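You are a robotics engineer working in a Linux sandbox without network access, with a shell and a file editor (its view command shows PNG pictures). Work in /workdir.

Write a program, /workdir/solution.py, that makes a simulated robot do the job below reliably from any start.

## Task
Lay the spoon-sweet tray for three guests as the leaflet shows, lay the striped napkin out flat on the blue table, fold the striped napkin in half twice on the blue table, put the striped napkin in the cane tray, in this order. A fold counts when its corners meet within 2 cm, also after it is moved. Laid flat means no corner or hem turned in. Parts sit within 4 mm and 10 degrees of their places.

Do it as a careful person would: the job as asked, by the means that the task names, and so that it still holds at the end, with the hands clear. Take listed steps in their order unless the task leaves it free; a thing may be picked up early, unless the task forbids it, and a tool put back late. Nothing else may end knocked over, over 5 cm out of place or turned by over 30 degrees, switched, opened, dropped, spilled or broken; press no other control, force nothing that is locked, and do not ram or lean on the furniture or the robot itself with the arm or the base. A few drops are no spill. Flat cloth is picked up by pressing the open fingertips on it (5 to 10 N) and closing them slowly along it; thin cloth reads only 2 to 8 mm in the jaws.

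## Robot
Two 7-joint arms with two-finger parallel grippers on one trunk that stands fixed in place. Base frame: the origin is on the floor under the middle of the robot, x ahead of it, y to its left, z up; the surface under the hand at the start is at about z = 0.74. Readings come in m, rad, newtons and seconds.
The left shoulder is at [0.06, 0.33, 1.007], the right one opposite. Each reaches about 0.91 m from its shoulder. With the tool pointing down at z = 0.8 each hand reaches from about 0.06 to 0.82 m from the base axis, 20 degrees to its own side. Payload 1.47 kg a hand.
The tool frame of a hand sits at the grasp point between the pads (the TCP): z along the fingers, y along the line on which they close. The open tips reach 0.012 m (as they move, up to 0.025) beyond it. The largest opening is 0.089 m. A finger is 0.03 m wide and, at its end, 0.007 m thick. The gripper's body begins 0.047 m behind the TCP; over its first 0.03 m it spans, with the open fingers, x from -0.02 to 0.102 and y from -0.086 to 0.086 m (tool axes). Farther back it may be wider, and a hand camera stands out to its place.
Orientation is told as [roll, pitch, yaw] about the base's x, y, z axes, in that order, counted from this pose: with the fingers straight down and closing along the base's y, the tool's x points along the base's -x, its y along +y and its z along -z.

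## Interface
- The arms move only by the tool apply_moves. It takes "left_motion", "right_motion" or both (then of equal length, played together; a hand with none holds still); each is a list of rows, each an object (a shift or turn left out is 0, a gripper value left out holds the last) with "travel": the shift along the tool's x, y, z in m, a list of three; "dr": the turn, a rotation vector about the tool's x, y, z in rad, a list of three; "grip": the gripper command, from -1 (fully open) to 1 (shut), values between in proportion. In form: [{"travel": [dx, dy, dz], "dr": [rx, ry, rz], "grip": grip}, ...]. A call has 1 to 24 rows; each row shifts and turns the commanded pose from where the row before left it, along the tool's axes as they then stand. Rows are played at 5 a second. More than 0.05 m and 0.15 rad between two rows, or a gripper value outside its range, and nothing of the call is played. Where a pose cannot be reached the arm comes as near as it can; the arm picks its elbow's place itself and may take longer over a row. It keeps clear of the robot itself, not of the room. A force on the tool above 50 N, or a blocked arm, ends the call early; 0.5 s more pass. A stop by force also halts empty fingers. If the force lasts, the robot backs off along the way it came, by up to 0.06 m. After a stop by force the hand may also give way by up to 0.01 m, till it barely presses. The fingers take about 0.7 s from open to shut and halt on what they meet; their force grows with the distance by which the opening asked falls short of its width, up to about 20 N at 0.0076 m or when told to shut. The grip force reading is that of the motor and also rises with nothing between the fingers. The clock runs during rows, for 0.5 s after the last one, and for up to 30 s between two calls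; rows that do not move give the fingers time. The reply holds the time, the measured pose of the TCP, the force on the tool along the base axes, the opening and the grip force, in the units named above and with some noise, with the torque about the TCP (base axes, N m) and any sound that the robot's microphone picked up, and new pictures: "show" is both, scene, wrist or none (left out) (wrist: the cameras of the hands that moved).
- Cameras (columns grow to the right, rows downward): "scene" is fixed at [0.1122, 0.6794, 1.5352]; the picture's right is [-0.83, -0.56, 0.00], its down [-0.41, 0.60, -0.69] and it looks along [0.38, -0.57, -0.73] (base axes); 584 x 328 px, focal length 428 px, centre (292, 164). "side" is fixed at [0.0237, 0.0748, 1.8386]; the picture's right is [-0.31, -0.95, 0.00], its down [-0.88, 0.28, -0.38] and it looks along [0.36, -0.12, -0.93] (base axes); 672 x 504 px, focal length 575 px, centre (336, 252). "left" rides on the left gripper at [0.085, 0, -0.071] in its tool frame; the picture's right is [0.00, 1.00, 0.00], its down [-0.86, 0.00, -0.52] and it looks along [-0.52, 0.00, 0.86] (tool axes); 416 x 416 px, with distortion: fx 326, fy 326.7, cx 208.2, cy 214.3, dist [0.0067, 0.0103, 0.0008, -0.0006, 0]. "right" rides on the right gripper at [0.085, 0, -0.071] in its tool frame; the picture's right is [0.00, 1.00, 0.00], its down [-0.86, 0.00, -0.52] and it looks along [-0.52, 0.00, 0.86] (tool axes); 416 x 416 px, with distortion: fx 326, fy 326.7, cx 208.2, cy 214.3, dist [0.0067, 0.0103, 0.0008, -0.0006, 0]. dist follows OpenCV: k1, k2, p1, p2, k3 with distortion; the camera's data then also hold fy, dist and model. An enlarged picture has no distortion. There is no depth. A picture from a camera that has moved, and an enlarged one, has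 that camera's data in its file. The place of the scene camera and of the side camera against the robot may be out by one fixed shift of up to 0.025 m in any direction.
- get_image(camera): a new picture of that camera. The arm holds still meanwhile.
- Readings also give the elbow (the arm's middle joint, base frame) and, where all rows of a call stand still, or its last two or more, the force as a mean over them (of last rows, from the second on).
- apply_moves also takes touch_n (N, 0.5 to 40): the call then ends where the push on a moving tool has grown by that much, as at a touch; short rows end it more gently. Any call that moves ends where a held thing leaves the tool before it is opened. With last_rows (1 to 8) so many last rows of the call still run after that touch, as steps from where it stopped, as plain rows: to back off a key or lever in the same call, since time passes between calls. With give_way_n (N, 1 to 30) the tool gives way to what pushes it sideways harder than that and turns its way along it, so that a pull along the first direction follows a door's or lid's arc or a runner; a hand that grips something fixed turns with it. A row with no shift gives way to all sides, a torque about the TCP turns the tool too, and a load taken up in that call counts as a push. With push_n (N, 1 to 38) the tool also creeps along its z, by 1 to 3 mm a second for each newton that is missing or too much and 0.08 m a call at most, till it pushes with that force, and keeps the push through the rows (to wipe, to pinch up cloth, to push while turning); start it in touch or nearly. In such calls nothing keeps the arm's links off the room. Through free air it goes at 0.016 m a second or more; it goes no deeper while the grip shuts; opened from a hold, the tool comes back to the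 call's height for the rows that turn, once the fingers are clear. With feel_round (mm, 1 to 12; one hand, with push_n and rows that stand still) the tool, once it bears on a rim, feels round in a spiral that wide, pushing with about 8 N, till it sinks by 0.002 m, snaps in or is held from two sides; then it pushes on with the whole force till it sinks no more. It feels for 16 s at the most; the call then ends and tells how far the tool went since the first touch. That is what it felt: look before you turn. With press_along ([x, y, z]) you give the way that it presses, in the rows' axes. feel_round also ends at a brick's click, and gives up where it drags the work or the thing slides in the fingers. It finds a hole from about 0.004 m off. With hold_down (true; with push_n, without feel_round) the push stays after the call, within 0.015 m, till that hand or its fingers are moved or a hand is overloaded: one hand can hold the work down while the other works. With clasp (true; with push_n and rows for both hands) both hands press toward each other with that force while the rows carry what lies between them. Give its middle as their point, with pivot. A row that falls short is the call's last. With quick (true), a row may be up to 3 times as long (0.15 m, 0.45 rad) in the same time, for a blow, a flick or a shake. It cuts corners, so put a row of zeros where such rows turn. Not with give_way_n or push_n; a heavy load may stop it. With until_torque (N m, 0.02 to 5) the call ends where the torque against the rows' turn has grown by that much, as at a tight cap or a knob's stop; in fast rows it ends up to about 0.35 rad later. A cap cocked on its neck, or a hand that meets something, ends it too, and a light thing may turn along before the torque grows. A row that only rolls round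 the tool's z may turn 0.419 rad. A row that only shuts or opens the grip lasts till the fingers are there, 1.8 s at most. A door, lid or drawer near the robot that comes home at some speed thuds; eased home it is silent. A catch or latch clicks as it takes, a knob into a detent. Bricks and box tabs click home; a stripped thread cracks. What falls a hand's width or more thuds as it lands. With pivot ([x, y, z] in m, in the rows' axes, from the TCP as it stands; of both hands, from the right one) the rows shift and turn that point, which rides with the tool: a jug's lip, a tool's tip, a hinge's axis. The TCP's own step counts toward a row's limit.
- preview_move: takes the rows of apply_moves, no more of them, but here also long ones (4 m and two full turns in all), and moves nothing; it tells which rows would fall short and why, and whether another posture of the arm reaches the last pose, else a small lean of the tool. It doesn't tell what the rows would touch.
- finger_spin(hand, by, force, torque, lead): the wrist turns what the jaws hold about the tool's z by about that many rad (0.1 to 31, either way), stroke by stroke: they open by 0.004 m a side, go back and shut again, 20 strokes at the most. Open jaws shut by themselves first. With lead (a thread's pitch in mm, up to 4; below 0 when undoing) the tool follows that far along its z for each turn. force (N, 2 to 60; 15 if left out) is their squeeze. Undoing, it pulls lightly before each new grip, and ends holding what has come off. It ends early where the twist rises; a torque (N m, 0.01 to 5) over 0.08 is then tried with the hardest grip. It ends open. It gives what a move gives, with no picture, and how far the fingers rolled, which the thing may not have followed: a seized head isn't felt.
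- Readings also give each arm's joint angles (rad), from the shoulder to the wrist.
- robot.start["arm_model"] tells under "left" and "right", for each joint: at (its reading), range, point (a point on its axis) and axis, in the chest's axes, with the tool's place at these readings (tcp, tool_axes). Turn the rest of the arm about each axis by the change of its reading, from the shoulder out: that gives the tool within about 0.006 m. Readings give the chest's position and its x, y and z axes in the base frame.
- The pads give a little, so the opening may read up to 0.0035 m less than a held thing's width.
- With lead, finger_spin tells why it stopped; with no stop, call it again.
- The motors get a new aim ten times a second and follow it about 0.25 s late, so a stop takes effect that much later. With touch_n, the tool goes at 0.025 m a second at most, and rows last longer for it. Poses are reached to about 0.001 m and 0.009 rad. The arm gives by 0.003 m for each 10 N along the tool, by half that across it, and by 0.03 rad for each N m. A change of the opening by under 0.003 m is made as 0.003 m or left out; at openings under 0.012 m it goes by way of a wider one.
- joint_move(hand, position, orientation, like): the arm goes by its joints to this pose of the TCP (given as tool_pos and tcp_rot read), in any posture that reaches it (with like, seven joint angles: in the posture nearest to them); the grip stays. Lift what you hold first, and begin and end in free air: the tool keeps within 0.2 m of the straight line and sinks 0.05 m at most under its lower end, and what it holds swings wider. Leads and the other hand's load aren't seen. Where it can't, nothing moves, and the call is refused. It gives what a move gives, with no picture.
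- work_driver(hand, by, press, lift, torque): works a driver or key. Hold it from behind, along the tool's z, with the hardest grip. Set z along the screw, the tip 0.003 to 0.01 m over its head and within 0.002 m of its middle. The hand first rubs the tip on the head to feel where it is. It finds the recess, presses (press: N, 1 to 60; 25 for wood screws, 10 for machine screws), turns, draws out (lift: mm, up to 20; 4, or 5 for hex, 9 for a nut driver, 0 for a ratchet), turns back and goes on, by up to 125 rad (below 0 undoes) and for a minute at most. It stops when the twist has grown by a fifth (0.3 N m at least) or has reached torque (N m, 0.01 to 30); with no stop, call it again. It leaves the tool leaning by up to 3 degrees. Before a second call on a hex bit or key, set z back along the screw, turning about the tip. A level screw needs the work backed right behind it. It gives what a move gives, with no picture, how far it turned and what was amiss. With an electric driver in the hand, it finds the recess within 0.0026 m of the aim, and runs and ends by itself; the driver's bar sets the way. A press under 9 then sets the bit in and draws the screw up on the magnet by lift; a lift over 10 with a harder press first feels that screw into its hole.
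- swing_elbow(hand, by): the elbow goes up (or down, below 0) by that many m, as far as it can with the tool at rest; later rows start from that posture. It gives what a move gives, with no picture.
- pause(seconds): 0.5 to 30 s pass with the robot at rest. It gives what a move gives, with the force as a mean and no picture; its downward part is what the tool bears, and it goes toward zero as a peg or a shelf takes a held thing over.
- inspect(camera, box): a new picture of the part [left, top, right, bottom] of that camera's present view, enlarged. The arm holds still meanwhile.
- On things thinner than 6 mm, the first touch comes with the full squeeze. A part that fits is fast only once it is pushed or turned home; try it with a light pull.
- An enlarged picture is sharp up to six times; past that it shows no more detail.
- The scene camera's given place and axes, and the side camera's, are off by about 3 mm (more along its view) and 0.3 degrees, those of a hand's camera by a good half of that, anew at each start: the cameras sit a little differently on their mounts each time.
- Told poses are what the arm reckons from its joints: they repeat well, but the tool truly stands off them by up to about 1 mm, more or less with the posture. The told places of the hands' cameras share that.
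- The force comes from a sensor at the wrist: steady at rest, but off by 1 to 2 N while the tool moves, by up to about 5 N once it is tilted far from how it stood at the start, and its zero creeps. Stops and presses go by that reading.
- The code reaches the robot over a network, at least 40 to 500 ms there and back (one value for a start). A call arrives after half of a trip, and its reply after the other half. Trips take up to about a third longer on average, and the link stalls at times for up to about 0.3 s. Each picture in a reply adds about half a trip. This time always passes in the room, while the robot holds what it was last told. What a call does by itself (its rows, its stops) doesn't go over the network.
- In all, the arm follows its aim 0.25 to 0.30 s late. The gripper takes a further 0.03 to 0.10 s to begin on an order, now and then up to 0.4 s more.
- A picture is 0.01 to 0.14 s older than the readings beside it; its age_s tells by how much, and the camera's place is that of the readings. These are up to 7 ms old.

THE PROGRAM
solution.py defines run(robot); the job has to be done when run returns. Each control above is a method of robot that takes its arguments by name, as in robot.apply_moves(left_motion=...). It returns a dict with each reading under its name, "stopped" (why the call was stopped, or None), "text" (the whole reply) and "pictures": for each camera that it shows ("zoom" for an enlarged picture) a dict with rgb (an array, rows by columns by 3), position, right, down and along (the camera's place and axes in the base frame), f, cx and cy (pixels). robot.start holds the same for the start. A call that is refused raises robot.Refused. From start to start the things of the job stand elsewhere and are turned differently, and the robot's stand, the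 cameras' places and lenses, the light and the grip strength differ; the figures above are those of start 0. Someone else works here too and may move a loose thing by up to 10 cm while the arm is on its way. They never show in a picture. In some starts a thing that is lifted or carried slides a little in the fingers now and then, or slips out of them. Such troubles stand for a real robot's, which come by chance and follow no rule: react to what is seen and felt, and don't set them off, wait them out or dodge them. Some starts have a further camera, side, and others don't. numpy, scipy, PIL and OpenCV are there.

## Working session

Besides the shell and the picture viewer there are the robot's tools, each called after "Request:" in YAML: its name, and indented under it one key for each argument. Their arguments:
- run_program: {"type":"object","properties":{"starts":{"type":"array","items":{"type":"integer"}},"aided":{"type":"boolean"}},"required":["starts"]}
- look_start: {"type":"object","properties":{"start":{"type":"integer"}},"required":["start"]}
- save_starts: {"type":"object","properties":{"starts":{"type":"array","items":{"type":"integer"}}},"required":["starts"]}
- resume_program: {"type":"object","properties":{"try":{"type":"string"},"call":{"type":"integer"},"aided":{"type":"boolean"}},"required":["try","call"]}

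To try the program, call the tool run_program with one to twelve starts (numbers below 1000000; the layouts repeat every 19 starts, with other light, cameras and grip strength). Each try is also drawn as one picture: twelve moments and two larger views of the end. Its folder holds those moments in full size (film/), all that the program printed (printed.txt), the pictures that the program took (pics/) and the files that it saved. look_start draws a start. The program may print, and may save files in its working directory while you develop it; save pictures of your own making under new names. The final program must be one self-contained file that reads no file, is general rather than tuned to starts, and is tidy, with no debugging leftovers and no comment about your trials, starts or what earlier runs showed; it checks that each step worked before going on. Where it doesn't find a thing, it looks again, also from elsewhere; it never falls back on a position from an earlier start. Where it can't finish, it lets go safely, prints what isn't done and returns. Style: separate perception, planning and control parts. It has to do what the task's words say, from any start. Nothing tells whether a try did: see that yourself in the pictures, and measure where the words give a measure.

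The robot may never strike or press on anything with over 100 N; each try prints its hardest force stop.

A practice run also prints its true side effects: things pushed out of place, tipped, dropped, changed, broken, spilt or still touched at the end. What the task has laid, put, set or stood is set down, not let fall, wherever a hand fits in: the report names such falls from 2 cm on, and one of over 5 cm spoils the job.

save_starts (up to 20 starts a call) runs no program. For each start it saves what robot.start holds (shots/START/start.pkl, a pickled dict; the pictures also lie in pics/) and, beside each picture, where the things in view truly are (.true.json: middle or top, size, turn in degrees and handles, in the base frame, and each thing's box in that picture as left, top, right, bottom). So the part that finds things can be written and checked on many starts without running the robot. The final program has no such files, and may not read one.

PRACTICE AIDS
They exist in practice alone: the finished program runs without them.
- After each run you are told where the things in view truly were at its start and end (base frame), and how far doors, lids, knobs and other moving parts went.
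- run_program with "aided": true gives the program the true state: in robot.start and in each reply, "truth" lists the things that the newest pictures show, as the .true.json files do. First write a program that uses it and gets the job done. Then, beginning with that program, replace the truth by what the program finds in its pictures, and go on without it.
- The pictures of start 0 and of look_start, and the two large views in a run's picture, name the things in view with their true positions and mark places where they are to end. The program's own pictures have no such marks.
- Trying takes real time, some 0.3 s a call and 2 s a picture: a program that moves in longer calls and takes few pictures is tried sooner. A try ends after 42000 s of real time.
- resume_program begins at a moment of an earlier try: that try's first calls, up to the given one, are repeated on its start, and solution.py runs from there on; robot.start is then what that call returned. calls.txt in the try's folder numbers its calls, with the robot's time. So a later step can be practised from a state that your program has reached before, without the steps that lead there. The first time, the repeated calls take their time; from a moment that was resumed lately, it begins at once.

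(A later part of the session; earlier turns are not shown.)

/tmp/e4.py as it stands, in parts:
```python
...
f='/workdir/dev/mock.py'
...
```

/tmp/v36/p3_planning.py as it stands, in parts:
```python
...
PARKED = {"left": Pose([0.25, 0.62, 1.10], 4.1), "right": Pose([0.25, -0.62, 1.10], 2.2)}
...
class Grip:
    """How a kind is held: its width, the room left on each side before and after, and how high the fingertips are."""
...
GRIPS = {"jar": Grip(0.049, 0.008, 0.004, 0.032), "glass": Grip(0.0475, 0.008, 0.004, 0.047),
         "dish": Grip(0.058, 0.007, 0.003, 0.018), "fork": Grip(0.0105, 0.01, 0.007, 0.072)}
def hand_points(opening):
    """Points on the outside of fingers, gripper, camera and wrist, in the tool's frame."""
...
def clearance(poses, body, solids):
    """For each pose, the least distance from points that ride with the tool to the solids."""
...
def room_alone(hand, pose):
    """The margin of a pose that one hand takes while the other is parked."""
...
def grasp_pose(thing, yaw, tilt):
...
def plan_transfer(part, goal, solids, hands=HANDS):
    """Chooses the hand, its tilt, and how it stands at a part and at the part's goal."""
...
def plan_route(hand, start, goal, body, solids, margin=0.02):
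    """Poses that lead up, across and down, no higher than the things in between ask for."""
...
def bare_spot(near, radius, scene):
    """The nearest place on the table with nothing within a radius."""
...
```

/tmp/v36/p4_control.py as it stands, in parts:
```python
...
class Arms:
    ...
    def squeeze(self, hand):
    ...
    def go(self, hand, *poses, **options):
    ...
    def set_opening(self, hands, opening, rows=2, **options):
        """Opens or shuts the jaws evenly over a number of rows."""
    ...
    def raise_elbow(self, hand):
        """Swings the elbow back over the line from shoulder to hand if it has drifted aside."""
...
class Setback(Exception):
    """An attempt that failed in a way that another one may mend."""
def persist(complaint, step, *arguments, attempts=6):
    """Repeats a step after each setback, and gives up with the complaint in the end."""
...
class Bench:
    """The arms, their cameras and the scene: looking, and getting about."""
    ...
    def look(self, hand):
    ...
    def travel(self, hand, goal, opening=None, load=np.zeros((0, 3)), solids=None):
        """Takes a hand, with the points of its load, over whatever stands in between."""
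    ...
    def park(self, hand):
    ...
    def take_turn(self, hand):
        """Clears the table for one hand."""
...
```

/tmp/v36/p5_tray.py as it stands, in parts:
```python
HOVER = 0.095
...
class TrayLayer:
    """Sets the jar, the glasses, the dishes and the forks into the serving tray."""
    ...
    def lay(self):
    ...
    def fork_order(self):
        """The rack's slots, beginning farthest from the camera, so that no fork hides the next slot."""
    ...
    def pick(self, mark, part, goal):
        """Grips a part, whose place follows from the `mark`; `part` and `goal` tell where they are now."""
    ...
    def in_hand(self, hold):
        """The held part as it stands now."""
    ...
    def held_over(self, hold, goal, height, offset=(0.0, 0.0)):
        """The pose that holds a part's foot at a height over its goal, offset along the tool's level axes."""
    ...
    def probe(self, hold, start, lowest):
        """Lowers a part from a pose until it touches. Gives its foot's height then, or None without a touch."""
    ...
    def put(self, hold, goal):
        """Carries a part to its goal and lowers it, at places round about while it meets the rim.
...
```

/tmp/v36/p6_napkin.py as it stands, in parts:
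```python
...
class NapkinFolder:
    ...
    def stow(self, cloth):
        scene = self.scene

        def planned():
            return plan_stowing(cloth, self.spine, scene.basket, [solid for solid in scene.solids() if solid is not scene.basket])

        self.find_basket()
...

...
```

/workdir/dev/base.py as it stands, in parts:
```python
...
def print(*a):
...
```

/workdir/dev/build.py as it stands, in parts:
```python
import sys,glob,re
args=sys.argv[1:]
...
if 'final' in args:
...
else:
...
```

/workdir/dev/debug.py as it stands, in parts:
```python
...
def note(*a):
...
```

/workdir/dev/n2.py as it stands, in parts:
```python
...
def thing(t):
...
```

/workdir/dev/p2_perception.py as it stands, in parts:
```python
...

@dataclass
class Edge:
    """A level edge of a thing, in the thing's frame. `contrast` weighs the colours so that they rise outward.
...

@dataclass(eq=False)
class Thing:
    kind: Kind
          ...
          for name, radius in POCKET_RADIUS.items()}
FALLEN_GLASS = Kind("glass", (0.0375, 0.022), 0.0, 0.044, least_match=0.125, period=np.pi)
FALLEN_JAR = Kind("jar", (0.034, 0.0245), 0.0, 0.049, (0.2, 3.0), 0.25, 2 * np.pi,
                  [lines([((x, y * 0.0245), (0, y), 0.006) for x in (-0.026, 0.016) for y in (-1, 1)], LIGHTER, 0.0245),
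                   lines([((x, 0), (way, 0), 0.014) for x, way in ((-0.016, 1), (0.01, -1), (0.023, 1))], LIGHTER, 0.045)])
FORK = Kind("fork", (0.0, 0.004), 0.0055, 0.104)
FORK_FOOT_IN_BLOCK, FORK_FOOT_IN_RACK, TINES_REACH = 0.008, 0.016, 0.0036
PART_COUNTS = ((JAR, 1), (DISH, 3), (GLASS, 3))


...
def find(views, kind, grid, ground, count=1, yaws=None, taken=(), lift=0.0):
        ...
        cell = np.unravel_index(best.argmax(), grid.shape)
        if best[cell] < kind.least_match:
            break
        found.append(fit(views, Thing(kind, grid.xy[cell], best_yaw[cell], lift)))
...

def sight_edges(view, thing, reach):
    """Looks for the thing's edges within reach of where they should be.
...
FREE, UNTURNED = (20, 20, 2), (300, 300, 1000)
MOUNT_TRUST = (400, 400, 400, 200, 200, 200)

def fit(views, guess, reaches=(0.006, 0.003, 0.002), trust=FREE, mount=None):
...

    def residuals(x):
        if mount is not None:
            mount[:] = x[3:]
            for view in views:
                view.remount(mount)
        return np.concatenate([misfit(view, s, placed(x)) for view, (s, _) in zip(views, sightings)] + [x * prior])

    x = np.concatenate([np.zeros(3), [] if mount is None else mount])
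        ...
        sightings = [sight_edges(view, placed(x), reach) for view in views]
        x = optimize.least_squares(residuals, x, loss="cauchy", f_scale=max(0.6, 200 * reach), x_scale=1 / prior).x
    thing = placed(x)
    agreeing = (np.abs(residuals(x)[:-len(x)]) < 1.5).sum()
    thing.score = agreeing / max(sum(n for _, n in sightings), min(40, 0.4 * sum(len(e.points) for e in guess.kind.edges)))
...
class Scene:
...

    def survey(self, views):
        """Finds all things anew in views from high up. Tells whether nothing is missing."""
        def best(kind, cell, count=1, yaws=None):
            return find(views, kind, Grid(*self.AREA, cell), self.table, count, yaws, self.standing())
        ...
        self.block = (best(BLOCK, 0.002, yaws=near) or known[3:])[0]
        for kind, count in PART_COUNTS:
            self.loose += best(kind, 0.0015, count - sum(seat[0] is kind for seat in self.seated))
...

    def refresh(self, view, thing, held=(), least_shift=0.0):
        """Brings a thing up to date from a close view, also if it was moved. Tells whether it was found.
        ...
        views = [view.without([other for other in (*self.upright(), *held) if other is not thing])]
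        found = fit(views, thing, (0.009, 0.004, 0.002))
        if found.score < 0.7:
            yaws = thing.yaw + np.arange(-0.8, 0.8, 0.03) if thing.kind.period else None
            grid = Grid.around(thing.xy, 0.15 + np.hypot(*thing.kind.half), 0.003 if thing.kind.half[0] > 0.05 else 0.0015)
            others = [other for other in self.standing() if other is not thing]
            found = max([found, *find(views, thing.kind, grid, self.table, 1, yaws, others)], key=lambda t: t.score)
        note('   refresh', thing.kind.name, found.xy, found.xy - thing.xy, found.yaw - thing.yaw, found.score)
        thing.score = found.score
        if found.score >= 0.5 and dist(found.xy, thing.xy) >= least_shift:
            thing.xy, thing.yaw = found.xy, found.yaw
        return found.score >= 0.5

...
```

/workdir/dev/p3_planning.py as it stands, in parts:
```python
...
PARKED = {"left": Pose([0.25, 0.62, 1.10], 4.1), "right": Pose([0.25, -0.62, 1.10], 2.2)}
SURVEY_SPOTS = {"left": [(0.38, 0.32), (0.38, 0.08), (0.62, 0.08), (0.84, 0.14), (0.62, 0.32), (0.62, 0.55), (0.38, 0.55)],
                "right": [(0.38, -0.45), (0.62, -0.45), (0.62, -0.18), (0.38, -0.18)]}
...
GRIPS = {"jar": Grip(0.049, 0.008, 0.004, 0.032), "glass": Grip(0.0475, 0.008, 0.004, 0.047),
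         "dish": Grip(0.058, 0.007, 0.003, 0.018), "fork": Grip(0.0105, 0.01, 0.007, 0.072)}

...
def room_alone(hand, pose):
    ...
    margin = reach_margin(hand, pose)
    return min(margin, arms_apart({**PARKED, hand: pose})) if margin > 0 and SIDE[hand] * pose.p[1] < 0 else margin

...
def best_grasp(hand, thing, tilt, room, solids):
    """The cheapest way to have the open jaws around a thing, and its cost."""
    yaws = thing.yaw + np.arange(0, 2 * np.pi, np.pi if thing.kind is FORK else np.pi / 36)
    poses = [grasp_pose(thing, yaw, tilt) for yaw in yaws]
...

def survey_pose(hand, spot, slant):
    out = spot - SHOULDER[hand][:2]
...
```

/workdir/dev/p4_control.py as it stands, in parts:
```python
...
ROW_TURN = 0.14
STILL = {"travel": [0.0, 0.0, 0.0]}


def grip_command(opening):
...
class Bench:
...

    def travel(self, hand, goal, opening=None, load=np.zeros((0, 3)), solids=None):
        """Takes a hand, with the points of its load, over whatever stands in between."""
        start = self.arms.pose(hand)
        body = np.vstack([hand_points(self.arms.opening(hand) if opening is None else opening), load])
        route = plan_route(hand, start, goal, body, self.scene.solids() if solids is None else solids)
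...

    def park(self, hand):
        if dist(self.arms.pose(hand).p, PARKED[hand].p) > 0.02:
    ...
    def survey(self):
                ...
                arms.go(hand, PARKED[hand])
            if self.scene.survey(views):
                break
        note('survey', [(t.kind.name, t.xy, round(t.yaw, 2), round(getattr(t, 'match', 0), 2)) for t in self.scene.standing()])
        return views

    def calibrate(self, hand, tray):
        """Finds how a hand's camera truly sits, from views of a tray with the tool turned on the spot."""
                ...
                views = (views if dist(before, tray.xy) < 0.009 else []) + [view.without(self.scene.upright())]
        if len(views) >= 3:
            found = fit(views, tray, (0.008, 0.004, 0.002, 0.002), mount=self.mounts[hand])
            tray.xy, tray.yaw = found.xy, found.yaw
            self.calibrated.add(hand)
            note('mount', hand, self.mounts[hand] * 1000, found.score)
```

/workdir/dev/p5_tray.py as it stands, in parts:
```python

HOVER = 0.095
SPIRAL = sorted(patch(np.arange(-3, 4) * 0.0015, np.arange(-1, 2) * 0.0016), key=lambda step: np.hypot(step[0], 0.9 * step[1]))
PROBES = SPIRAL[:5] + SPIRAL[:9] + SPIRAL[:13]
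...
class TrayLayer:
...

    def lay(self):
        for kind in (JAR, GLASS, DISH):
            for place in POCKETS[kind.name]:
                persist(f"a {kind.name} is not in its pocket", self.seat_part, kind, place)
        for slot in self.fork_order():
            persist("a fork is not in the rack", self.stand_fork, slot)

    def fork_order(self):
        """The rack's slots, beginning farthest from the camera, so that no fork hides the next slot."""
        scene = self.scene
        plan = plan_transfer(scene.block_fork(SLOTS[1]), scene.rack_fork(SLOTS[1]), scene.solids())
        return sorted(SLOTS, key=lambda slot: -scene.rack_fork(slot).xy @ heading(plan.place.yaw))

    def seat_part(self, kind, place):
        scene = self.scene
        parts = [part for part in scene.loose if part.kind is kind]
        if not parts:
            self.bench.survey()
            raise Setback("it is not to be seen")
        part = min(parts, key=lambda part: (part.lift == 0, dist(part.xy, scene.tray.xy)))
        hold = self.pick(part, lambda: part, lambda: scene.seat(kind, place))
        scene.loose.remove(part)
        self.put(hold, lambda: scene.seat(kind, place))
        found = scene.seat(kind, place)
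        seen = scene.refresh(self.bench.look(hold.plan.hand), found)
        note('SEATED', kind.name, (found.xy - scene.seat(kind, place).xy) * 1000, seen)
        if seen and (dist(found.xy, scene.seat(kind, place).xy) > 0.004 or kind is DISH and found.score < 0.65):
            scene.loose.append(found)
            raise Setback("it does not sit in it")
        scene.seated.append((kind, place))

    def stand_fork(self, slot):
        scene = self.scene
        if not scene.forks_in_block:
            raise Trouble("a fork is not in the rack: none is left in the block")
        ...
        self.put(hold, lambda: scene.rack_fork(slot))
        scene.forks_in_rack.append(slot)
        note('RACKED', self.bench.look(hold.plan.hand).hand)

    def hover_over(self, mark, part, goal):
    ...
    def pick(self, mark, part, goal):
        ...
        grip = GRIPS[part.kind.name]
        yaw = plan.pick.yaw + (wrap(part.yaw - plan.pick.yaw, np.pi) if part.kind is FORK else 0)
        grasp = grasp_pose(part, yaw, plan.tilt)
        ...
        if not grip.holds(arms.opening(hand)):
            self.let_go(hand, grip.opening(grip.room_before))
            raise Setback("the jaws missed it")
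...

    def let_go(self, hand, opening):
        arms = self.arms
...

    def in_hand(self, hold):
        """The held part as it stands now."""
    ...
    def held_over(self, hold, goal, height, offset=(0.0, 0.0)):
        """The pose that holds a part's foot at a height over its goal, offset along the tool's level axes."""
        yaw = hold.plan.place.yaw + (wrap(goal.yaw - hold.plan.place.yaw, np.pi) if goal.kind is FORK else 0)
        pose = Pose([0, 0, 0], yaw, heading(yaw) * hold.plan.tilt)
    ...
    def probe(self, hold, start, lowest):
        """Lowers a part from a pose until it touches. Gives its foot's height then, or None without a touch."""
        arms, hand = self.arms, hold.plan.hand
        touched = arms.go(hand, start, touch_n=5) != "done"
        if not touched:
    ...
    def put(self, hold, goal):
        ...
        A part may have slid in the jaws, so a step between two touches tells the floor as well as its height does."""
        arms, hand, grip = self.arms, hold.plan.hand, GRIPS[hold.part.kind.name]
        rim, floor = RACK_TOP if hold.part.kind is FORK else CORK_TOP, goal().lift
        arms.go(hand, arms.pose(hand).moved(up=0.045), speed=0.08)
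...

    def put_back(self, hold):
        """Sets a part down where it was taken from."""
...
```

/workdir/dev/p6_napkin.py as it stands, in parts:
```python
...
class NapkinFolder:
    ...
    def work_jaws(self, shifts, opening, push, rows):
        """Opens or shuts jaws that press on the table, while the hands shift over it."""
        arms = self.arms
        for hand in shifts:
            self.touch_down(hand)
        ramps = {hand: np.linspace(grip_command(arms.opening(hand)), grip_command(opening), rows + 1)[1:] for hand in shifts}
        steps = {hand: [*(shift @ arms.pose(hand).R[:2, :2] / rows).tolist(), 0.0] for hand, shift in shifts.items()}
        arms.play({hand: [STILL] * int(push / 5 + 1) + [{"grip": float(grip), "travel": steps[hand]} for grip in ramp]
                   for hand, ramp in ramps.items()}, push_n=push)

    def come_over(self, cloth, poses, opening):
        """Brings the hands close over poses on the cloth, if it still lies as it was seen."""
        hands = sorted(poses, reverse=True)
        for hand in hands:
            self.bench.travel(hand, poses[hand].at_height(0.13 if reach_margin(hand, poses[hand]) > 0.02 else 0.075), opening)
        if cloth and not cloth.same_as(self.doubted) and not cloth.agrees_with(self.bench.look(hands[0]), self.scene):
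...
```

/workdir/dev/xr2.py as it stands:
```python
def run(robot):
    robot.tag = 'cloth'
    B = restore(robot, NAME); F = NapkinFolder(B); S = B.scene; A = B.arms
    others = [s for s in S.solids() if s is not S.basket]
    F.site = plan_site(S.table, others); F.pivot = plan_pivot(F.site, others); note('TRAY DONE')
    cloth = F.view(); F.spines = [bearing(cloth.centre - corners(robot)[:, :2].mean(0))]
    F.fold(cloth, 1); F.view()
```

```bash
cd /workdir/dev; cat > e3.py <<'EOF'
from ed import *
rep(P2,'''    def residuals(x):
        if mount is not None:
            mount[:] = x[3:]
            for view in views:
                view.remount(mount)
        return np.concatenate([misfit(view, s, placed(x)) for view, (s, _) in zip(views, sightings)] + [x * prior])
''','''    def misfits(x):
        if mount is not None:
            mount[:] = x[3:]
            for view in views:
                view.remount(mount)
        return np.concatenate([misfit(view, s, placed(x)) for view, (s, _) in zip(views, sightings)])

    def residuals(x, scale):
        off = misfits(x) / scale
        return np.append(scale * np.sign(off) * np.sqrt(np.log1p(off ** 2)), x * prior)
''')
rep(P2,'''optimize.least_squares(residuals, x, loss="cauchy", f_scale=max(0.6, 200 * reach), x_scale=1 / prior).x''','''optimize.least_squares(residuals, x, x_scale=1 / prior, args=[max(0.6, 200 * reach)]).x''')
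rep(P2,"(np.abs(residuals(x)[:-len(x)]) < 1.5).sum()","(np.abs(misfits(x)) < 1.5).sum()")
EOF
python3 e3.py; cat > t75.py <<'EOF'
from lib import *
import lib,time
NAMES={'jar':'fig sweet jar','glass':'guest glass','dish':'sweet dish'}
R={}
for d in sorted(glob.glob('/workdir/runs/045*')+glob.glob('/workdir/runs/054*')):
    d=d.split('/')[-1]; F=refreshes(d)
    for hand in HANDS:
        cal=[r for r in F if r['chain'][1]=='calibrate' and r['v'].hand==hand and r['ok'] and r['kind']=='serving tray'][:5]
        hov=[r for r in F if r['chain'][1]=='hover_over' and r['v'].hand==hand and r['ok'] and r['kind'] in NAMES][:8]
        if len(cal)<5 or len(hov)<3 or dist(cal[0]['after'][0],cal[-1]['after'][0])>0.009: continue
        out=[]
        for k in (0,1,3,6,12):
            lib.MOUNT_TRUST=tuple(max(k,1)*x for x in (400,400,400,200,200,200)); m=np.zeros(6); V=[r['m'] for r in cal]
            for v in V: v.remount(m)
            s=fit(V,Thing(TRAY,*cal[-1]['after']),(0.008,0.004,0.002,0.002),mount=m).score if k else 0
            E=[]
            for r in hov:
                r['m'].remount(m); f=fit([r['m']],Thing(KINDS[r['kind']],r['after'][0],0,r['lift']))
                T=[t['centre'][:2] for t in r['v'].truth if t['name']==NAMES[r['kind']]]; e=min(dist(f.xy,t) for t in T)
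                if e<0.02: E.append(e)
            e=1000*np.sqrt(np.mean(np.square(E))); R.setdefault(k,[]).append(e); out.append('k%d %.1f (%.1f %.1f s%.2f)'%(k,e,1000*np.linalg.norm(m[:3]),1000*np.linalg.norm(m[3:]),s))
        print(d[-3:],hand[0],' | '.join(out))
for k,e in R.items(): print(k,np.round([np.mean(e),np.median(e),np.max(e)],2))
EOF
time OMP_NUM_THREADS=1 python3 t75.py
```

```text
232 l k0 2.6 (0.0 0.0 s0.00) | k1 1.8 (0.9 1.0 s0.97) | k3 1.8 (0.9 0.9 s0.97) | k6 1.8 (0.9 0.8 s0.97) | k12 1.8 (0.8 0.7 s0.97)
233 l k0 2.1 (0.0 0.0 s0.00) | k1 1.1 (1.5 3.4 s0.97) | k3 1.1 (1.4 2.9 s0.97) | k6 1.2 (1.2 2.1 s0.97) | k12 1.2 (1.0 1.0 s0.96)
237 l k0 0.7 (0.0 0.0 s0.00) | k1 1.7 (1.6 1.8 s0.98) | k3 1.7 (1.6 1.6 s0.98) | k6 1.7 (1.4 1.1 s0.98) | k12 1.7 (1.2 0.8 s0.98)
239 l k0 2.6 (0.0 0.0 s0.00) | k1 1.7 (3.0 2.1 s0.96) | k3 1.7 (3.0 1.7 s0.96) | k6 1.8 (2.8 1.2 s0.96) | k12 1.8 (2.4 0.6 s0.96)
240 l k0 2.0 (0.0 0.0 s0.00) | k1 1.9 (0.3 4.4 s0.96) | k3 1.9 (0.3 3.8 s0.96) | k6 1.9 (0.4 2.6 s0.96) | k12 1.9 (0.6 1.4 s0.96)
241 l k0 2.0 (0.0 0.0 s0.00) | k1 1.4 (1.9 2.7 s0.97) | k3 1.4 (1.8 2.3 s0.97) | k6 1.4 (1.7 1.9 s0.97) | k12 1.3 (1.6 1.4 s0.97)
243 l k0 2.9 (0.0 0.0 s0.00) | k1 2.3 (2.7 4.7 s0.97) | k3 2.3 (2.6 4.2 s0.97) | k6 2.2 (2.5 3.2 s0.97) | k12 2.2 (2.1 1.9 s0.97)
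246 l k0 3.0 (0.0 0.0 s0.00) | k1 2.0 (1.3 4.1 s0.98) | k3 2.0 (1.3 3.7 s0.98) | k6 2.0 (1.2 2.7 s0.98) | k12 2.1 (1.1 1.6 s0.98)
247 l k0 1.9 (0.0 0.0 s0.00) | k1 1.7 (3.2 1.8 s0.98) | k3 1.6 (3.1 1.3 s0.98) | k6 1.6 (2.9 1.0 s0.98) | k12 1.5 (2.4 1.0 s0.98)
248 l k0 1.7 (0.0 0.0 s0.00) | k1 1.6 (3.5 2.4 s0.97) | k3 1.6 (3.5 2.1 s0.98) | k6 1.6 (3.3 1.6 s0.97) | k12 1.5 (2.6 0.7 s0.96)
250 l k0 0.9 (0.0 0.0 s0.00) | k1 1.5 (2.4 2.7 s0.99) | k3 1.4 (2.2 1.9 s0.99) | k6 1.4 (2.1 1.1 s0.98) | k12 1.4 (1.7 0.5 s0.98)
251 l k0 1.1 (0.0 0.0 s0.00) | k1 1.1 (1.6 4.4 s0.97) | k3 1.1 (1.6 4.0 s0.97) | k6 1.1 (1.6 3.0 s0.98) | k12 1.1 (1.6 2.0 s0.98)
252 l k0 1.5 (0.0 0.0 s0.00) | k1 1.5 (0.9 1.0 s0.98) | k3 1.5 (0.9 0.7 s0.98) | k6 1.5 (0.8 0.5 s0.98) | k12 1.5 (0.7 0.2 s0.98)
252 r k0 2.9 (0.0 0.0 s0.00) | k1 0.7 (1.8 5.3 s0.98) | k3 0.7 (1.8 4.4 s0.98) | k6 0.6 (1.8 3.2 s0.98) | k12 0.7 (1.8 2.3 s0.98)
253 l k0 1.4 (0.0 0.0 s0.00) | k1 1.6 (4.9 1.6 s0.98) | k3 1.6 (4.8 1.4 s0.98) | k6 1.6 (4.6 1.4 s0.98) | k12 1.3 (3.5 1.3 s0.92)
254 l k0 2.5 (0.0 0.0 s0.00) | k1 1.6 (4.4 3.9 s1.00) | k3 1.5 (4.2 2.3 s1.00) | k6 1.4 (3.8 1.4 s1.00) | k12 1.7 (2.5 1.0 s1.00)
255 l k0 1.9 (0.0 0.0 s0.00) | k1 2.5 (1.8 3.2 s0.99) | k3 2.5 (1.8 2.7 s0.98) | k6 2.5 (1.7 1.8 s0.98) | k12 2.5 (1.4 1.0 s0.97)
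256 l k0 1.4 (0.0 0.0 s0.00) | k1 1.6 (3.4 0.8 s0.97) | k3 1.6 (3.2 0.9 s0.98) | k6 1.6 (3.1 1.1 s0.97) | k12 1.5 (2.7 1.5 s0.96)
257 l k0 5.7 (0.0 0.0 s0.00) | k1 1.9 (2.3 4.8 s0.99) | k3 1.9 (2.2 3.3 s0.99) | k6 1.9 (2.0 2.2 s0.98) | k12 2.0 (1.6 0.8 s0.97)
258 l k0 3.8 (0.0 0.0 s0.00) | k1 1.9 (2.2 3.9 s0.99) | k3 1.9 (2.1 3.5 s0.99) | k6 1.9 (2.0 2.7 s0.98) | k12 1.9 (1.8 1.9 s0.99)
259 l k0 3.8 (0.0 0.0 s0.00) | k1 1.3 (3.1 3.1 s0.96) | k3 1.3 (2.9 2.4 s0.96) | k6 1.3 (2.6 1.5 s0.96) | k12 1.3 (2.3 1.6 s0.96)
260 l k0 2.1 (0.0 0.0 s0.00) | k1 1.4 (1.4 4.6 s0.95) | k3 1.4 (1.5 3.4 s0.95) | k6 1.5 (1.6 2.8 s0.95) | k12 1.5 (1.7 2.2 s0.95)
261 l k0 4.2 (0.0 0.0 s0.00) | k1 2.1 (1.8 3.1 s0.96) | k3 2.1 (1.8 2.6 s0.96) | k6 2.1 (1.9 2.2 s0.96) | k12 2.1 (1.8 1.9 s0.96)
0 [2.4  2.12 5.72]
1 [1.65 1.6  2.52]
3 [1.63 1.62 2.51]
6 [1.62 1.56 2.49]
12 [1.63 1.55 2.47]
real	0m23.457s
user	0m22.102s
sys	0m0.635s
```

```bash
cd /workdir/dev; cat > e4.py <<'EOF'
from ed import *
rep(P2,"MOUNT_TRUST = (400, 400, 400, 200, 200, 200)","MOUNT_TRUST = (2400, 2400, 2400, 1200, 1200, 1200)")
rep(P2,'FALLEN_GLASS = Kind("glass", (0.0375, 0.022), 0.0, 0.044, least_match=0.125, period=np.pi)','FALLEN_GLASS = Kind("fallen glass", (0.0375, 0.022), 0.0, 0.044, least_match=0.125, period=np.pi)')
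rep(P2,'FALLEN_JAR = Kind("jar",','FALLEN_JAR = Kind("fallen jar",')
rep(P2,'FORK = Kind("fork", (0.0, 0.004), 0.0055, 0.104)','FORK = Kind("fork", (0.0, 0.004), 0.0055, 0.104, period=np.pi)')
rep(P2,"PART_COUNTS = ((JAR, 1), (DISH, 3), (GLASS, 3))\n","SEATS = [(kind, place) for kind in (JAR, GLASS, DISH) for place in POCKETS[kind.name]]\nSTOOD_UP = {FALLEN_JAR: JAR, FALLEN_GLASS: GLASS}\n")
rep(P2,'''@dataclass
class Kind:''','''@dataclass(eq=False)
class Kind:''')
rep(P2,"        if best[cell] < kind.least_match:\n","        if best[cell] < kind.least_match * (0.65 if lift else 1):\n")
rep(P2,'''def sight_edges(''','''def find_fallen_glass(views, grid, tray, table):
    """Where light streaks run side by side for the length of a glass and no farther, on the table or on the tray."""
    def band(layer, yaw, first, last):
        return gather(layer, patch(np.arange(first, last, 0.002), np.linspace(-0.02, 0.02, 21)) @ turn2(yaw).T, 1.0, grid.cell)

    gap = tray.gap(grid.xy)
    warm = ndimage.binary_dilation(colour_field(views, grid, 0.022, lambda colour: colour @ WARMTH > 0.5) > 0.3, iterations=3)
    streaks = streak_field(views, grid, 0.022 + CORK_TOP * (gap < 0)) * (table.gap(grid.xy) < -0.005) * ((gap < -0.008) | ~warm)
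    best, found = FALLEN_GLASS.least_match, []
    for yaw in np.arange(0, np.pi, np.pi / 36):
        along = (streaks * np.exp(-2j * yaw)).real.astype(np.float32)
        halves = band(along, yaw, -0.035, 0.0), band(along, yaw, 0.001, 0.036)
        beyond = np.maximum(band(along, yaw, -0.075, -0.044), 0) + np.maximum(band(along, yaw, 0.045, 0.076), 0)
        score = (4 * np.minimum(*halves) + sum(halves)) / 6 - beyond / 2
        cell = np.unravel_index(score.argmax(), grid.shape)
        if score[cell] > best:
            best, found = score[cell], [Thing(FALLEN_GLASS, grid.xy[cell], yaw, CORK_TOP * (gap[cell] < 0), 0.8)]
            found[0].match = best
    return found


def sight_edges(''')
rep(P2,'''    def survey(self, views):
        """Finds all things anew in views from high up. Tells whether nothing is missing."""
''','''    def missing(self, kind):
        """How many parts of a kind are neither seated nor found elsewhere."""
        kinds = [seat[0] for seat in self.seated] + [STOOD_UP.get(part.kind, part.kind) for part in self.loose]
        return len(POCKETS[kind.name]) - kinds.count(kind)

    def survey(self, views, strays):
        """Finds all things anew in views from high up, if asked also parts in odd places. Tells whether nothing is missing."""
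''')
between(P2,"        for kind, count in PART_COUNTS:","    def refresh(",'''        for kind in (JAR, DISH, GLASS):
            self.loose += best(kind, 0.0015, self.missing(kind))
        cloth = Cloth(views, Grid(*self.AREA, 0.002), self)
        self.napkin = cloth.centre if cloth.found else self.napkin
        if not all((self.tray, self.basket, self.block, cloth.found)):
            return False
        for kind in (JAR, DISH, GLASS):
            if strays and self.missing(kind):
                self.loose += self.stray(views, kind)
        return len(self.loose) + len(self.seated) == len(SEATS)

    def stray(self, views, kind):
        """The likeliest part of a kind that has fallen over or has come to stand on the tray, if there is one."""
        views = [view.without([solid for solid in self.solids() if solid is not self.tray]) for view in views]
        area, tray = Grid(*self.AREA, 0.0015), Grid.around(self.tray.xy, 0.18, 0.0015)
        found = find(views, kind, tray, self.tray, taken=self.upright(), lift=(POCKET_FLOOR + CORK_TOP) / 2)
        if kind is GLASS:
            found += find_fallen_glass(views, area, self.tray, self.table)
        if kind is JAR:
            found += find(views, FALLEN_JAR, area, self.table, taken=[Thing(NAPKIN, self.napkin)])
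            found += find(views, FALLEN_JAR, tray, self.tray, lift=CORK_TOP)
        note('STRAY', [(t.kind.name, t.xy, round(t.yaw, 2), round(t.match, 2), round(t.score, 2)) for t in found])
        return sorted((part for part in found if part.score > 0.66), key=lambda part: part.score)[-1:]

''')
rep(P2,'''        found = fit(views, thing, (0.009, 0.004, 0.002))
        if found.score < 0.7:
''','''        if thing.kind is FALLEN_GLASS:
            found = (find_fallen_glass(views, Grid.around(thing.xy, 0.18, 0.0015), self.tray, self.table) or [replace(thing, score=0)])[0]
        else:
            found = fit(views, thing, (0.009, 0.004, 0.002))
        if found.score < 0.7 and thing.kind.edges:
''')
rep(P2,'''            others = [other for other in self.standing() if other is not thing]
            found = max([found, *find(views, thing.kind, grid, self.table, 1, yaws, others)], key=lambda t: t.score)
''','''            others = [other for other in self.standing() if other is not thing]
            found = max([found, *find(views, thing.kind, grid, self.table, 1, yaws, others)], key=lambda t: t.score)
''')
rep(P2,"            thing.xy, thing.yaw = found.xy, found.yaw\n","            thing.xy, thing.yaw, thing.lift = found.xy, found.yaw, found.lift\n")
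# planning
rep(P3,'''"fork": Grip(0.0105, 0.01, 0.007, 0.072)}''','''"fork": Grip(0.0105, 0.01, 0.007, 0.072),
         "fallen jar": Grip(0.049, 0.012, 0.006, 0.009), "fallen glass": Grip(0.045, 0.016, 0.006, 0.009)}
RIGHTING_LEANS = (0.95, -0.6)''')
rep(P3,"arms_apart({**PARKED, hand: pose})) if","arms_apart({**PARKED, hand: pose}) - 0.036) if")
rep(P3,"np.pi if thing.kind is FORK else np.pi / 36)","np.pi if thing.kind.period else np.pi / 36)")
rep(P3,'''def survey_pose(''','''def righting_poses(part, way, top_ahead):
    """The pose that grips a fallen part near its top, and the one that holds it upright from there.
    The part lies along a way that leads away from the shoulder, so the camera stays clear of the table."""
    first, last = RIGHTING_LEANS[::-1] if top_ahead else RIGHTING_LEANS
    xy = part.xy + heading(way) * (part.kind.half[0] - 0.02) * (1 if top_ahead else -1)
    return (Pose(lifted(xy, 0.032), way + np.pi, first * heading(way)),
            Pose(lifted(xy, 2 * part.kind.half[0] - 0.02), way + np.pi, last * heading(way)))


def righting_place(part, scene):
    """The hand that can best stand a fallen part up, and how the part has to lie for that."""
    solids, body, options = [solid for solid in scene.solids() if solid is not part], hand_points(0.07), []
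    for hand, angle, radius, swing in itertools.product(HANDS, np.arange(-1.0, 1.2, 0.08), np.arange(0.34, 0.6, 0.03), (0.0, -0.5, 0.5)):
        place = Thing(part.kind, SHOULDER[hand][:2] + radius * heading(angle), angle + swing)
        room = min(-scene.table.gap(place.xy) - 0.07, dist(place.xy, scene.napkin) - 0.17, *(solid.gap(place.xy) - 0.05 for solid in solids))
        if room > -0.01:
            poses = [*righting_poses(place, place.yaw, True), *righting_poses(place, place.yaw, False)]
            room = min(room, *(room_alone(hand, pose) for pose in poses), clearance(poses, body, solids).min())
        options.append((min(room, 0.02) - 0.02 * dist(place.xy, part.xy) - 0.004 * abs(swing), hand, place))
    return max(options, key=lambda option: option[0])[1:]


def survey_pose(''')
# control
between(P4,"        start = self.arms.pose(hand)\n        body","    def park(",'''        arms = self.arms
        body = np.vstack([hand_points(arms.opening(hand) if opening is None else opening), load])
        for attempt in range(3):
            if attempt:
                arms.raise_elbow(hand)
                arms.go(hand, arms.pose(hand).moved(0.02 * unit(EASY_REACH[hand] - arms.pose(hand).xy), 0.005), speed=0.06)
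            route = plan_route(hand, arms.pose(hand), goal, body, self.scene.solids())
            if opening is not None and route[0].height > arms.pose(hand).height + 0.005:
                arms.go(hand, route[0])
            if arms.go(hand, *route, opening=opening) != "short" or dist(arms.pose(hand).p, goal.p) < 0.01:
                break

''')
rep(P4,"load=np.zeros((0, 3)), solids=None):","load=np.zeros((0, 3))):")
rep(P3,"SURVEY_SPOTS = {",'EASY_REACH = {"left": np.array([0.46, 0.25]), "right": np.array([0.46, -0.25])}\nSURVEY_SPOTS = {')
rep(P4,"            if self.scene.survey(views):\n","            if self.scene.survey(views, strays=shift > 0):\n")
rep(P4,'''        return views

''','''
''')
between(P4,"        if len(views) >= 3:",None,'''        if len(views) >= 3:
            mount = np.zeros(6)
            found = fit(views, tray, (0.008, 0.004, 0.002, 0.002), mount=mount)
            note('mount', hand, mount * 1000, found.score)
            if found.score > 0.7 and np.linalg.norm(mount[:3]) < 0.006:
                tray.xy, tray.yaw, self.mounts[hand] = found.xy, found.yaw, mount
                self.calibrated.add(hand)

    def let_go(self, hand, opening):
        """Opens the jaws and draws them up off what they held."""
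        arms = self.arms
        arms.set_opening([hand], opening, rows=4)
        arms.go(hand, arms.pose(hand).moved(up=0.04), speed=0.08)
        arms.go(hand, arms.pose(hand).moved(up=HOVER - 0.04))

    def stand_down(self):
        """Lowers whatever the hands still hold until it rests, lets go of it, and clears the table."""
        arms = self.arms
        for hand in HANDS:
            if arms.squeeze(hand) > 4 and arms.opening(hand) > 0.001:
                arms.go(hand, arms.pose(hand).at_height(0.03), speed=0.02, touch_n=4)
                self.let_go(hand, arms.opening(hand) + 0.015)
        for hand in HANDS:
            self.park(hand)
''')
rep(P4,'STILL = {"travel": [0.0, 0.0, 0.0]}\n','STILL = {"travel": [0.0, 0.0, 0.0]}\nHOVER = 0.095\n')
rep(P5,"HOVER = 0.095\n","")
between(P5,"    def let_go(","    def in_hand(","")
s=open(P5).read().replace("self.let_go(","self.bench.let_go("); open(P5,'w').write(s)
between(P5,"    def lay(self):","    def fork_order(",'''    def lay(self):
        for _ in range(3):
            for seat in SEATS:
                if seat not in self.scene.seated:
                    persist(f"a {seat[0].name} is not in its pocket", self.seat_part, *seat, attempts=10)
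            if self.all_seated():
                break
        else:
            raise Trouble("not all parts stay in their pockets")
        for slot in self.fork_order():
            persist("a fork is not in the rack", self.stand_fork, slot)

    def all_seated(self):
        """Looks down on the tray from two sides. A part that neither view shows in its pocket is searched for anew."""
        bench, scene = self.bench, self.scene
        hand = max(HANDS, key=lambda hand: (hand in bench.calibrated, -dist(scene.tray.xy, SHOULDER[hand][:2])))
        bench.take_turn(hand)
        doubted = list(scene.seated)
        for turn in (0.0, 0.9, -0.9):
            bench.travel(hand, overview_pose(hand, scene.tray.xy, 0.33, turn), MAX_OPENING)
            view = bench.look(hand)
            scene.refresh(view, scene.tray)
            for seat in list(doubted):
                found = fit([view], scene.seat(*seat))
                note('CHECK', seat[0].name, (found.xy - scene.seat(*seat).xy) * 1000, found.score)
                if found.score > 0.65 and dist(found.xy, scene.seat(*seat).xy) < 0.005:
                    doubted.remove(seat)
            if not doubted:
                return True
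        scene.seated = [seat for seat in scene.seated if seat not in doubted]
        bench.survey()
        return False

''')
rep(P5,'''        scene = self.scene
        parts = [part for part in scene.loose if part.kind is kind]
''','''        scene = self.scene
        for part in [part for part in scene.loose if part.kind in STOOD_UP]:
            self.stand_up(part)
        parts = [part for part in scene.loose if part.kind is kind]
''')
rep(P5,'''        scene.loose.remove(part)
        self.put(hold, lambda: scene.seat(kind, place))
''','''        scene.loose.remove(part)
        self.put(hold, lambda: scene.seat(kind, place))
        self.bench.let_go(hold.plan.hand, GRIPS[kind.name].opening(GRIPS[kind.name].room_after))
''')
rep(P5,'''                return self.bench.let_go(hand, grip.opening(grip.room_after))
''','''                return
''')
rep(P5,"        arms, hand, grip = self.arms, hold.plan.hand, GRIPS[hold.part.kind.name]\n        rim","        arms, hand = self.arms, hold.plan.hand\n        rim")
rep(P5,'''        scene.forks_in_rack.append(slot)
        note('RACKED', self.bench.look(hold.plan.hand).hand)
''','''        self.rock_fork(hold.plan.hand)
        scene.forks_in_rack.append(slot)
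        note('RACKED', self.bench.look(hold.plan.hand).hand)

    def rock_fork(self, hand):
        pass

    def stand_up(self, part):
        """Lays a fallen part down where there is room round it, grips it aslant, and turns it onto its foot."""
        arms, bench, scene, grip = self.arms, self.bench, self.scene, GRIPS[part.kind.name]
        hand, place = righting_place(part, scene)
        note('RIGHT', hand, place.xy, place.yaw)
        for other in [other for other in scene.loose if other is not part and other.kind not in STOOD_UP]:
            if part.gap(other.corners()).min() < 0.03 and plan_transfer(part, place, scene.solids()).cost > 20:
                self.move(other, Thing(other.kind, bare_spot(other.xy, 0.08, scene)))
                hand, place = righting_place(part, scene)
        self.move(part, place)
        bench.take_turn(hand)
        astride, opening = grasp_pose(part, place.yaw + np.pi, 0.0), grip.opening(0.012)
        bench.travel(hand, astride.moved(up=HOVER), opening)
        arms.go(hand, astride.moved(up=0.04))
        if arms.go(hand, astride, touch_n=8) != "done":
            arms.go(hand, astride.moved(up=HOVER))
            bench.survey()
            raise Setback("the fingers met something")
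        top_ahead = self.widens_ahead(hand, place.yaw) if part.kind is FALLEN_GLASS else np.cos(part.yaw - place.yaw) > 0
        aslant, upright = righting_poses(part, place.yaw, top_ahead)
        arms.go(hand, aslant, speed=0.06, opening=opening)
        arms.set_opening([hand], 0.03, rows=6)
        note('ASLANT', top_ahead, arms.opening(hand))
        if arms.opening(hand) > 0.035:
            arms.go(hand, aslant.at_height(0.07), upright.moved(up=0.03), speed=0.06)
            arms.go(hand, upright.moved(up=-0.015), speed=0.01, touch_n=3)
        bench.let_go(hand, opening)
        scene.loose[scene.loose.index(part)] = Thing(STOOD_UP[part.kind], upright.xy)

    def widens_ahead(self, hand, way):
        """Feels at two places whether a glass between the fingers grows wider along a way, toward its mouth."""
        arms, pose, widths = self.arms, self.arms.pose(hand), []
        for along in (-0.011, 0.011):
            arms.go(hand, pose.moved(along * heading(way)), speed=0.06)
            arms.set_opening([hand], 0.03, rows=6)
            widths.append(arms.opening(hand))
            arms.set_opening([hand], 0.058, rows=3)
        note('WIDTHS', np.array(widths) * 1000)
        return widths[1] > widths[0]

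    def move(self, part, goal):
        """Takes a loose part to another place on the table."""
        hold = self.pick(part, lambda: part, lambda: goal)
        self.scene.loose.remove(part)
        pose = self.held_over(hold, goal, 0.0)
        self.set_down(hold, pose, 0.0)
        part.xy, part.yaw, part.lift = goal.xy, part.yaw + pose.yaw - hold.grasp.yaw, 0.0
        self.scene.loose.append(part)
''')
rep(P5,"(wrap(part.yaw - plan.pick.yaw, np.pi) if part.kind is FORK else 0)","(wrap(part.yaw - plan.pick.yaw, np.pi) if part.kind.period else 0)")
rep(P5,"(wrap(goal.yaw - hold.plan.place.yaw, np.pi) if goal.kind is FORK else 0)","(wrap(goal.yaw - hold.plan.place.yaw, np.pi) if goal.kind.period else 0)")
between(P5,"    def put_back(",None,'''    def set_down(self, hold, pose, lift):
        """Lowers a part by touch onto ground of a height, from over a pose, and lets go of it."""
        hand, grip = hold.plan.hand, GRIPS[hold.part.kind.name]
        self.arms.go(hand, self.arms.pose(hand).moved(up=0.04), speed=0.08)
        self.bench.travel(hand, pose.moved(up=0.06), load=hold.outline + (0, 0, 0.04))
        if self.arms.squeeze(hand) < 4:
            self.bench.survey()
            raise Setback("it slipped out of the fingers")
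        self.probe(hold, pose.moved(up=0.03), lift - 0.005)
        self.bench.let_go(hand, grip.opening(grip.room_after))

    def put_back(self, hold):
        """Sets a part down where it was taken from."""
        part = hold.part
        self.set_down(hold, hold.grasp, part.lift)
        if part.kind is FORK:
            self.scene.forks_in_block.insert(0, min(SLOTS, key=lambda slot: dist(self.scene.block.outward(slot), part.xy)))
''')
open(P9,'w').write('''

def run(robot):
    bench, steps = Bench(robot), ["the tray is not laid", "the napkin is not laid flat, folded and stowed"]
    try:
        bench.survey()
        TrayLayer(bench).lay()
        steps.pop(0)
        NapkinFolder(bench).tidy_away()
    except (Trouble, robot.Refused) as trouble:
        print(f"Not done: {', and '.join(steps)} ({trouble}).")
    finally:
        bench.stand_down()
''')
EOF
python3 e4.py; python3 build.py; grep -n "PART_COUNTS\|solids=None\|= self.bench.travel\|= bench.travel\|survey()" p*.py | head -30; ls x*.py; cat xt.py 2>/dev/null | head -20
```

```text
p5_tray.py:53:        bench.survey()
p5_tray.py:68:            self.bench.survey()
p5_tray.py:114:            bench.survey()
p5_tray.py:160:                bench.survey()
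p5_tray.py:204:            self.bench.survey()
p5_tray.py:281:        self.bench.survey()
p5_tray.py:290:            self.bench.survey()
p6_napkin.py:64:            bench.survey()
p6_napkin.py:100:                bench.survey()
p9_run.py:6:        bench.survey()
x_measure.py
x_survey.py
xa.py
xb.py
xc.py
xd.py
xe.py
xf.py
xg.py
xh.py
xj.py
xk.py
xl.py
xlib.py
xlib2.py
xn.py
xr.py
xr2.py
xs.py
xs2.py
xw.py
```

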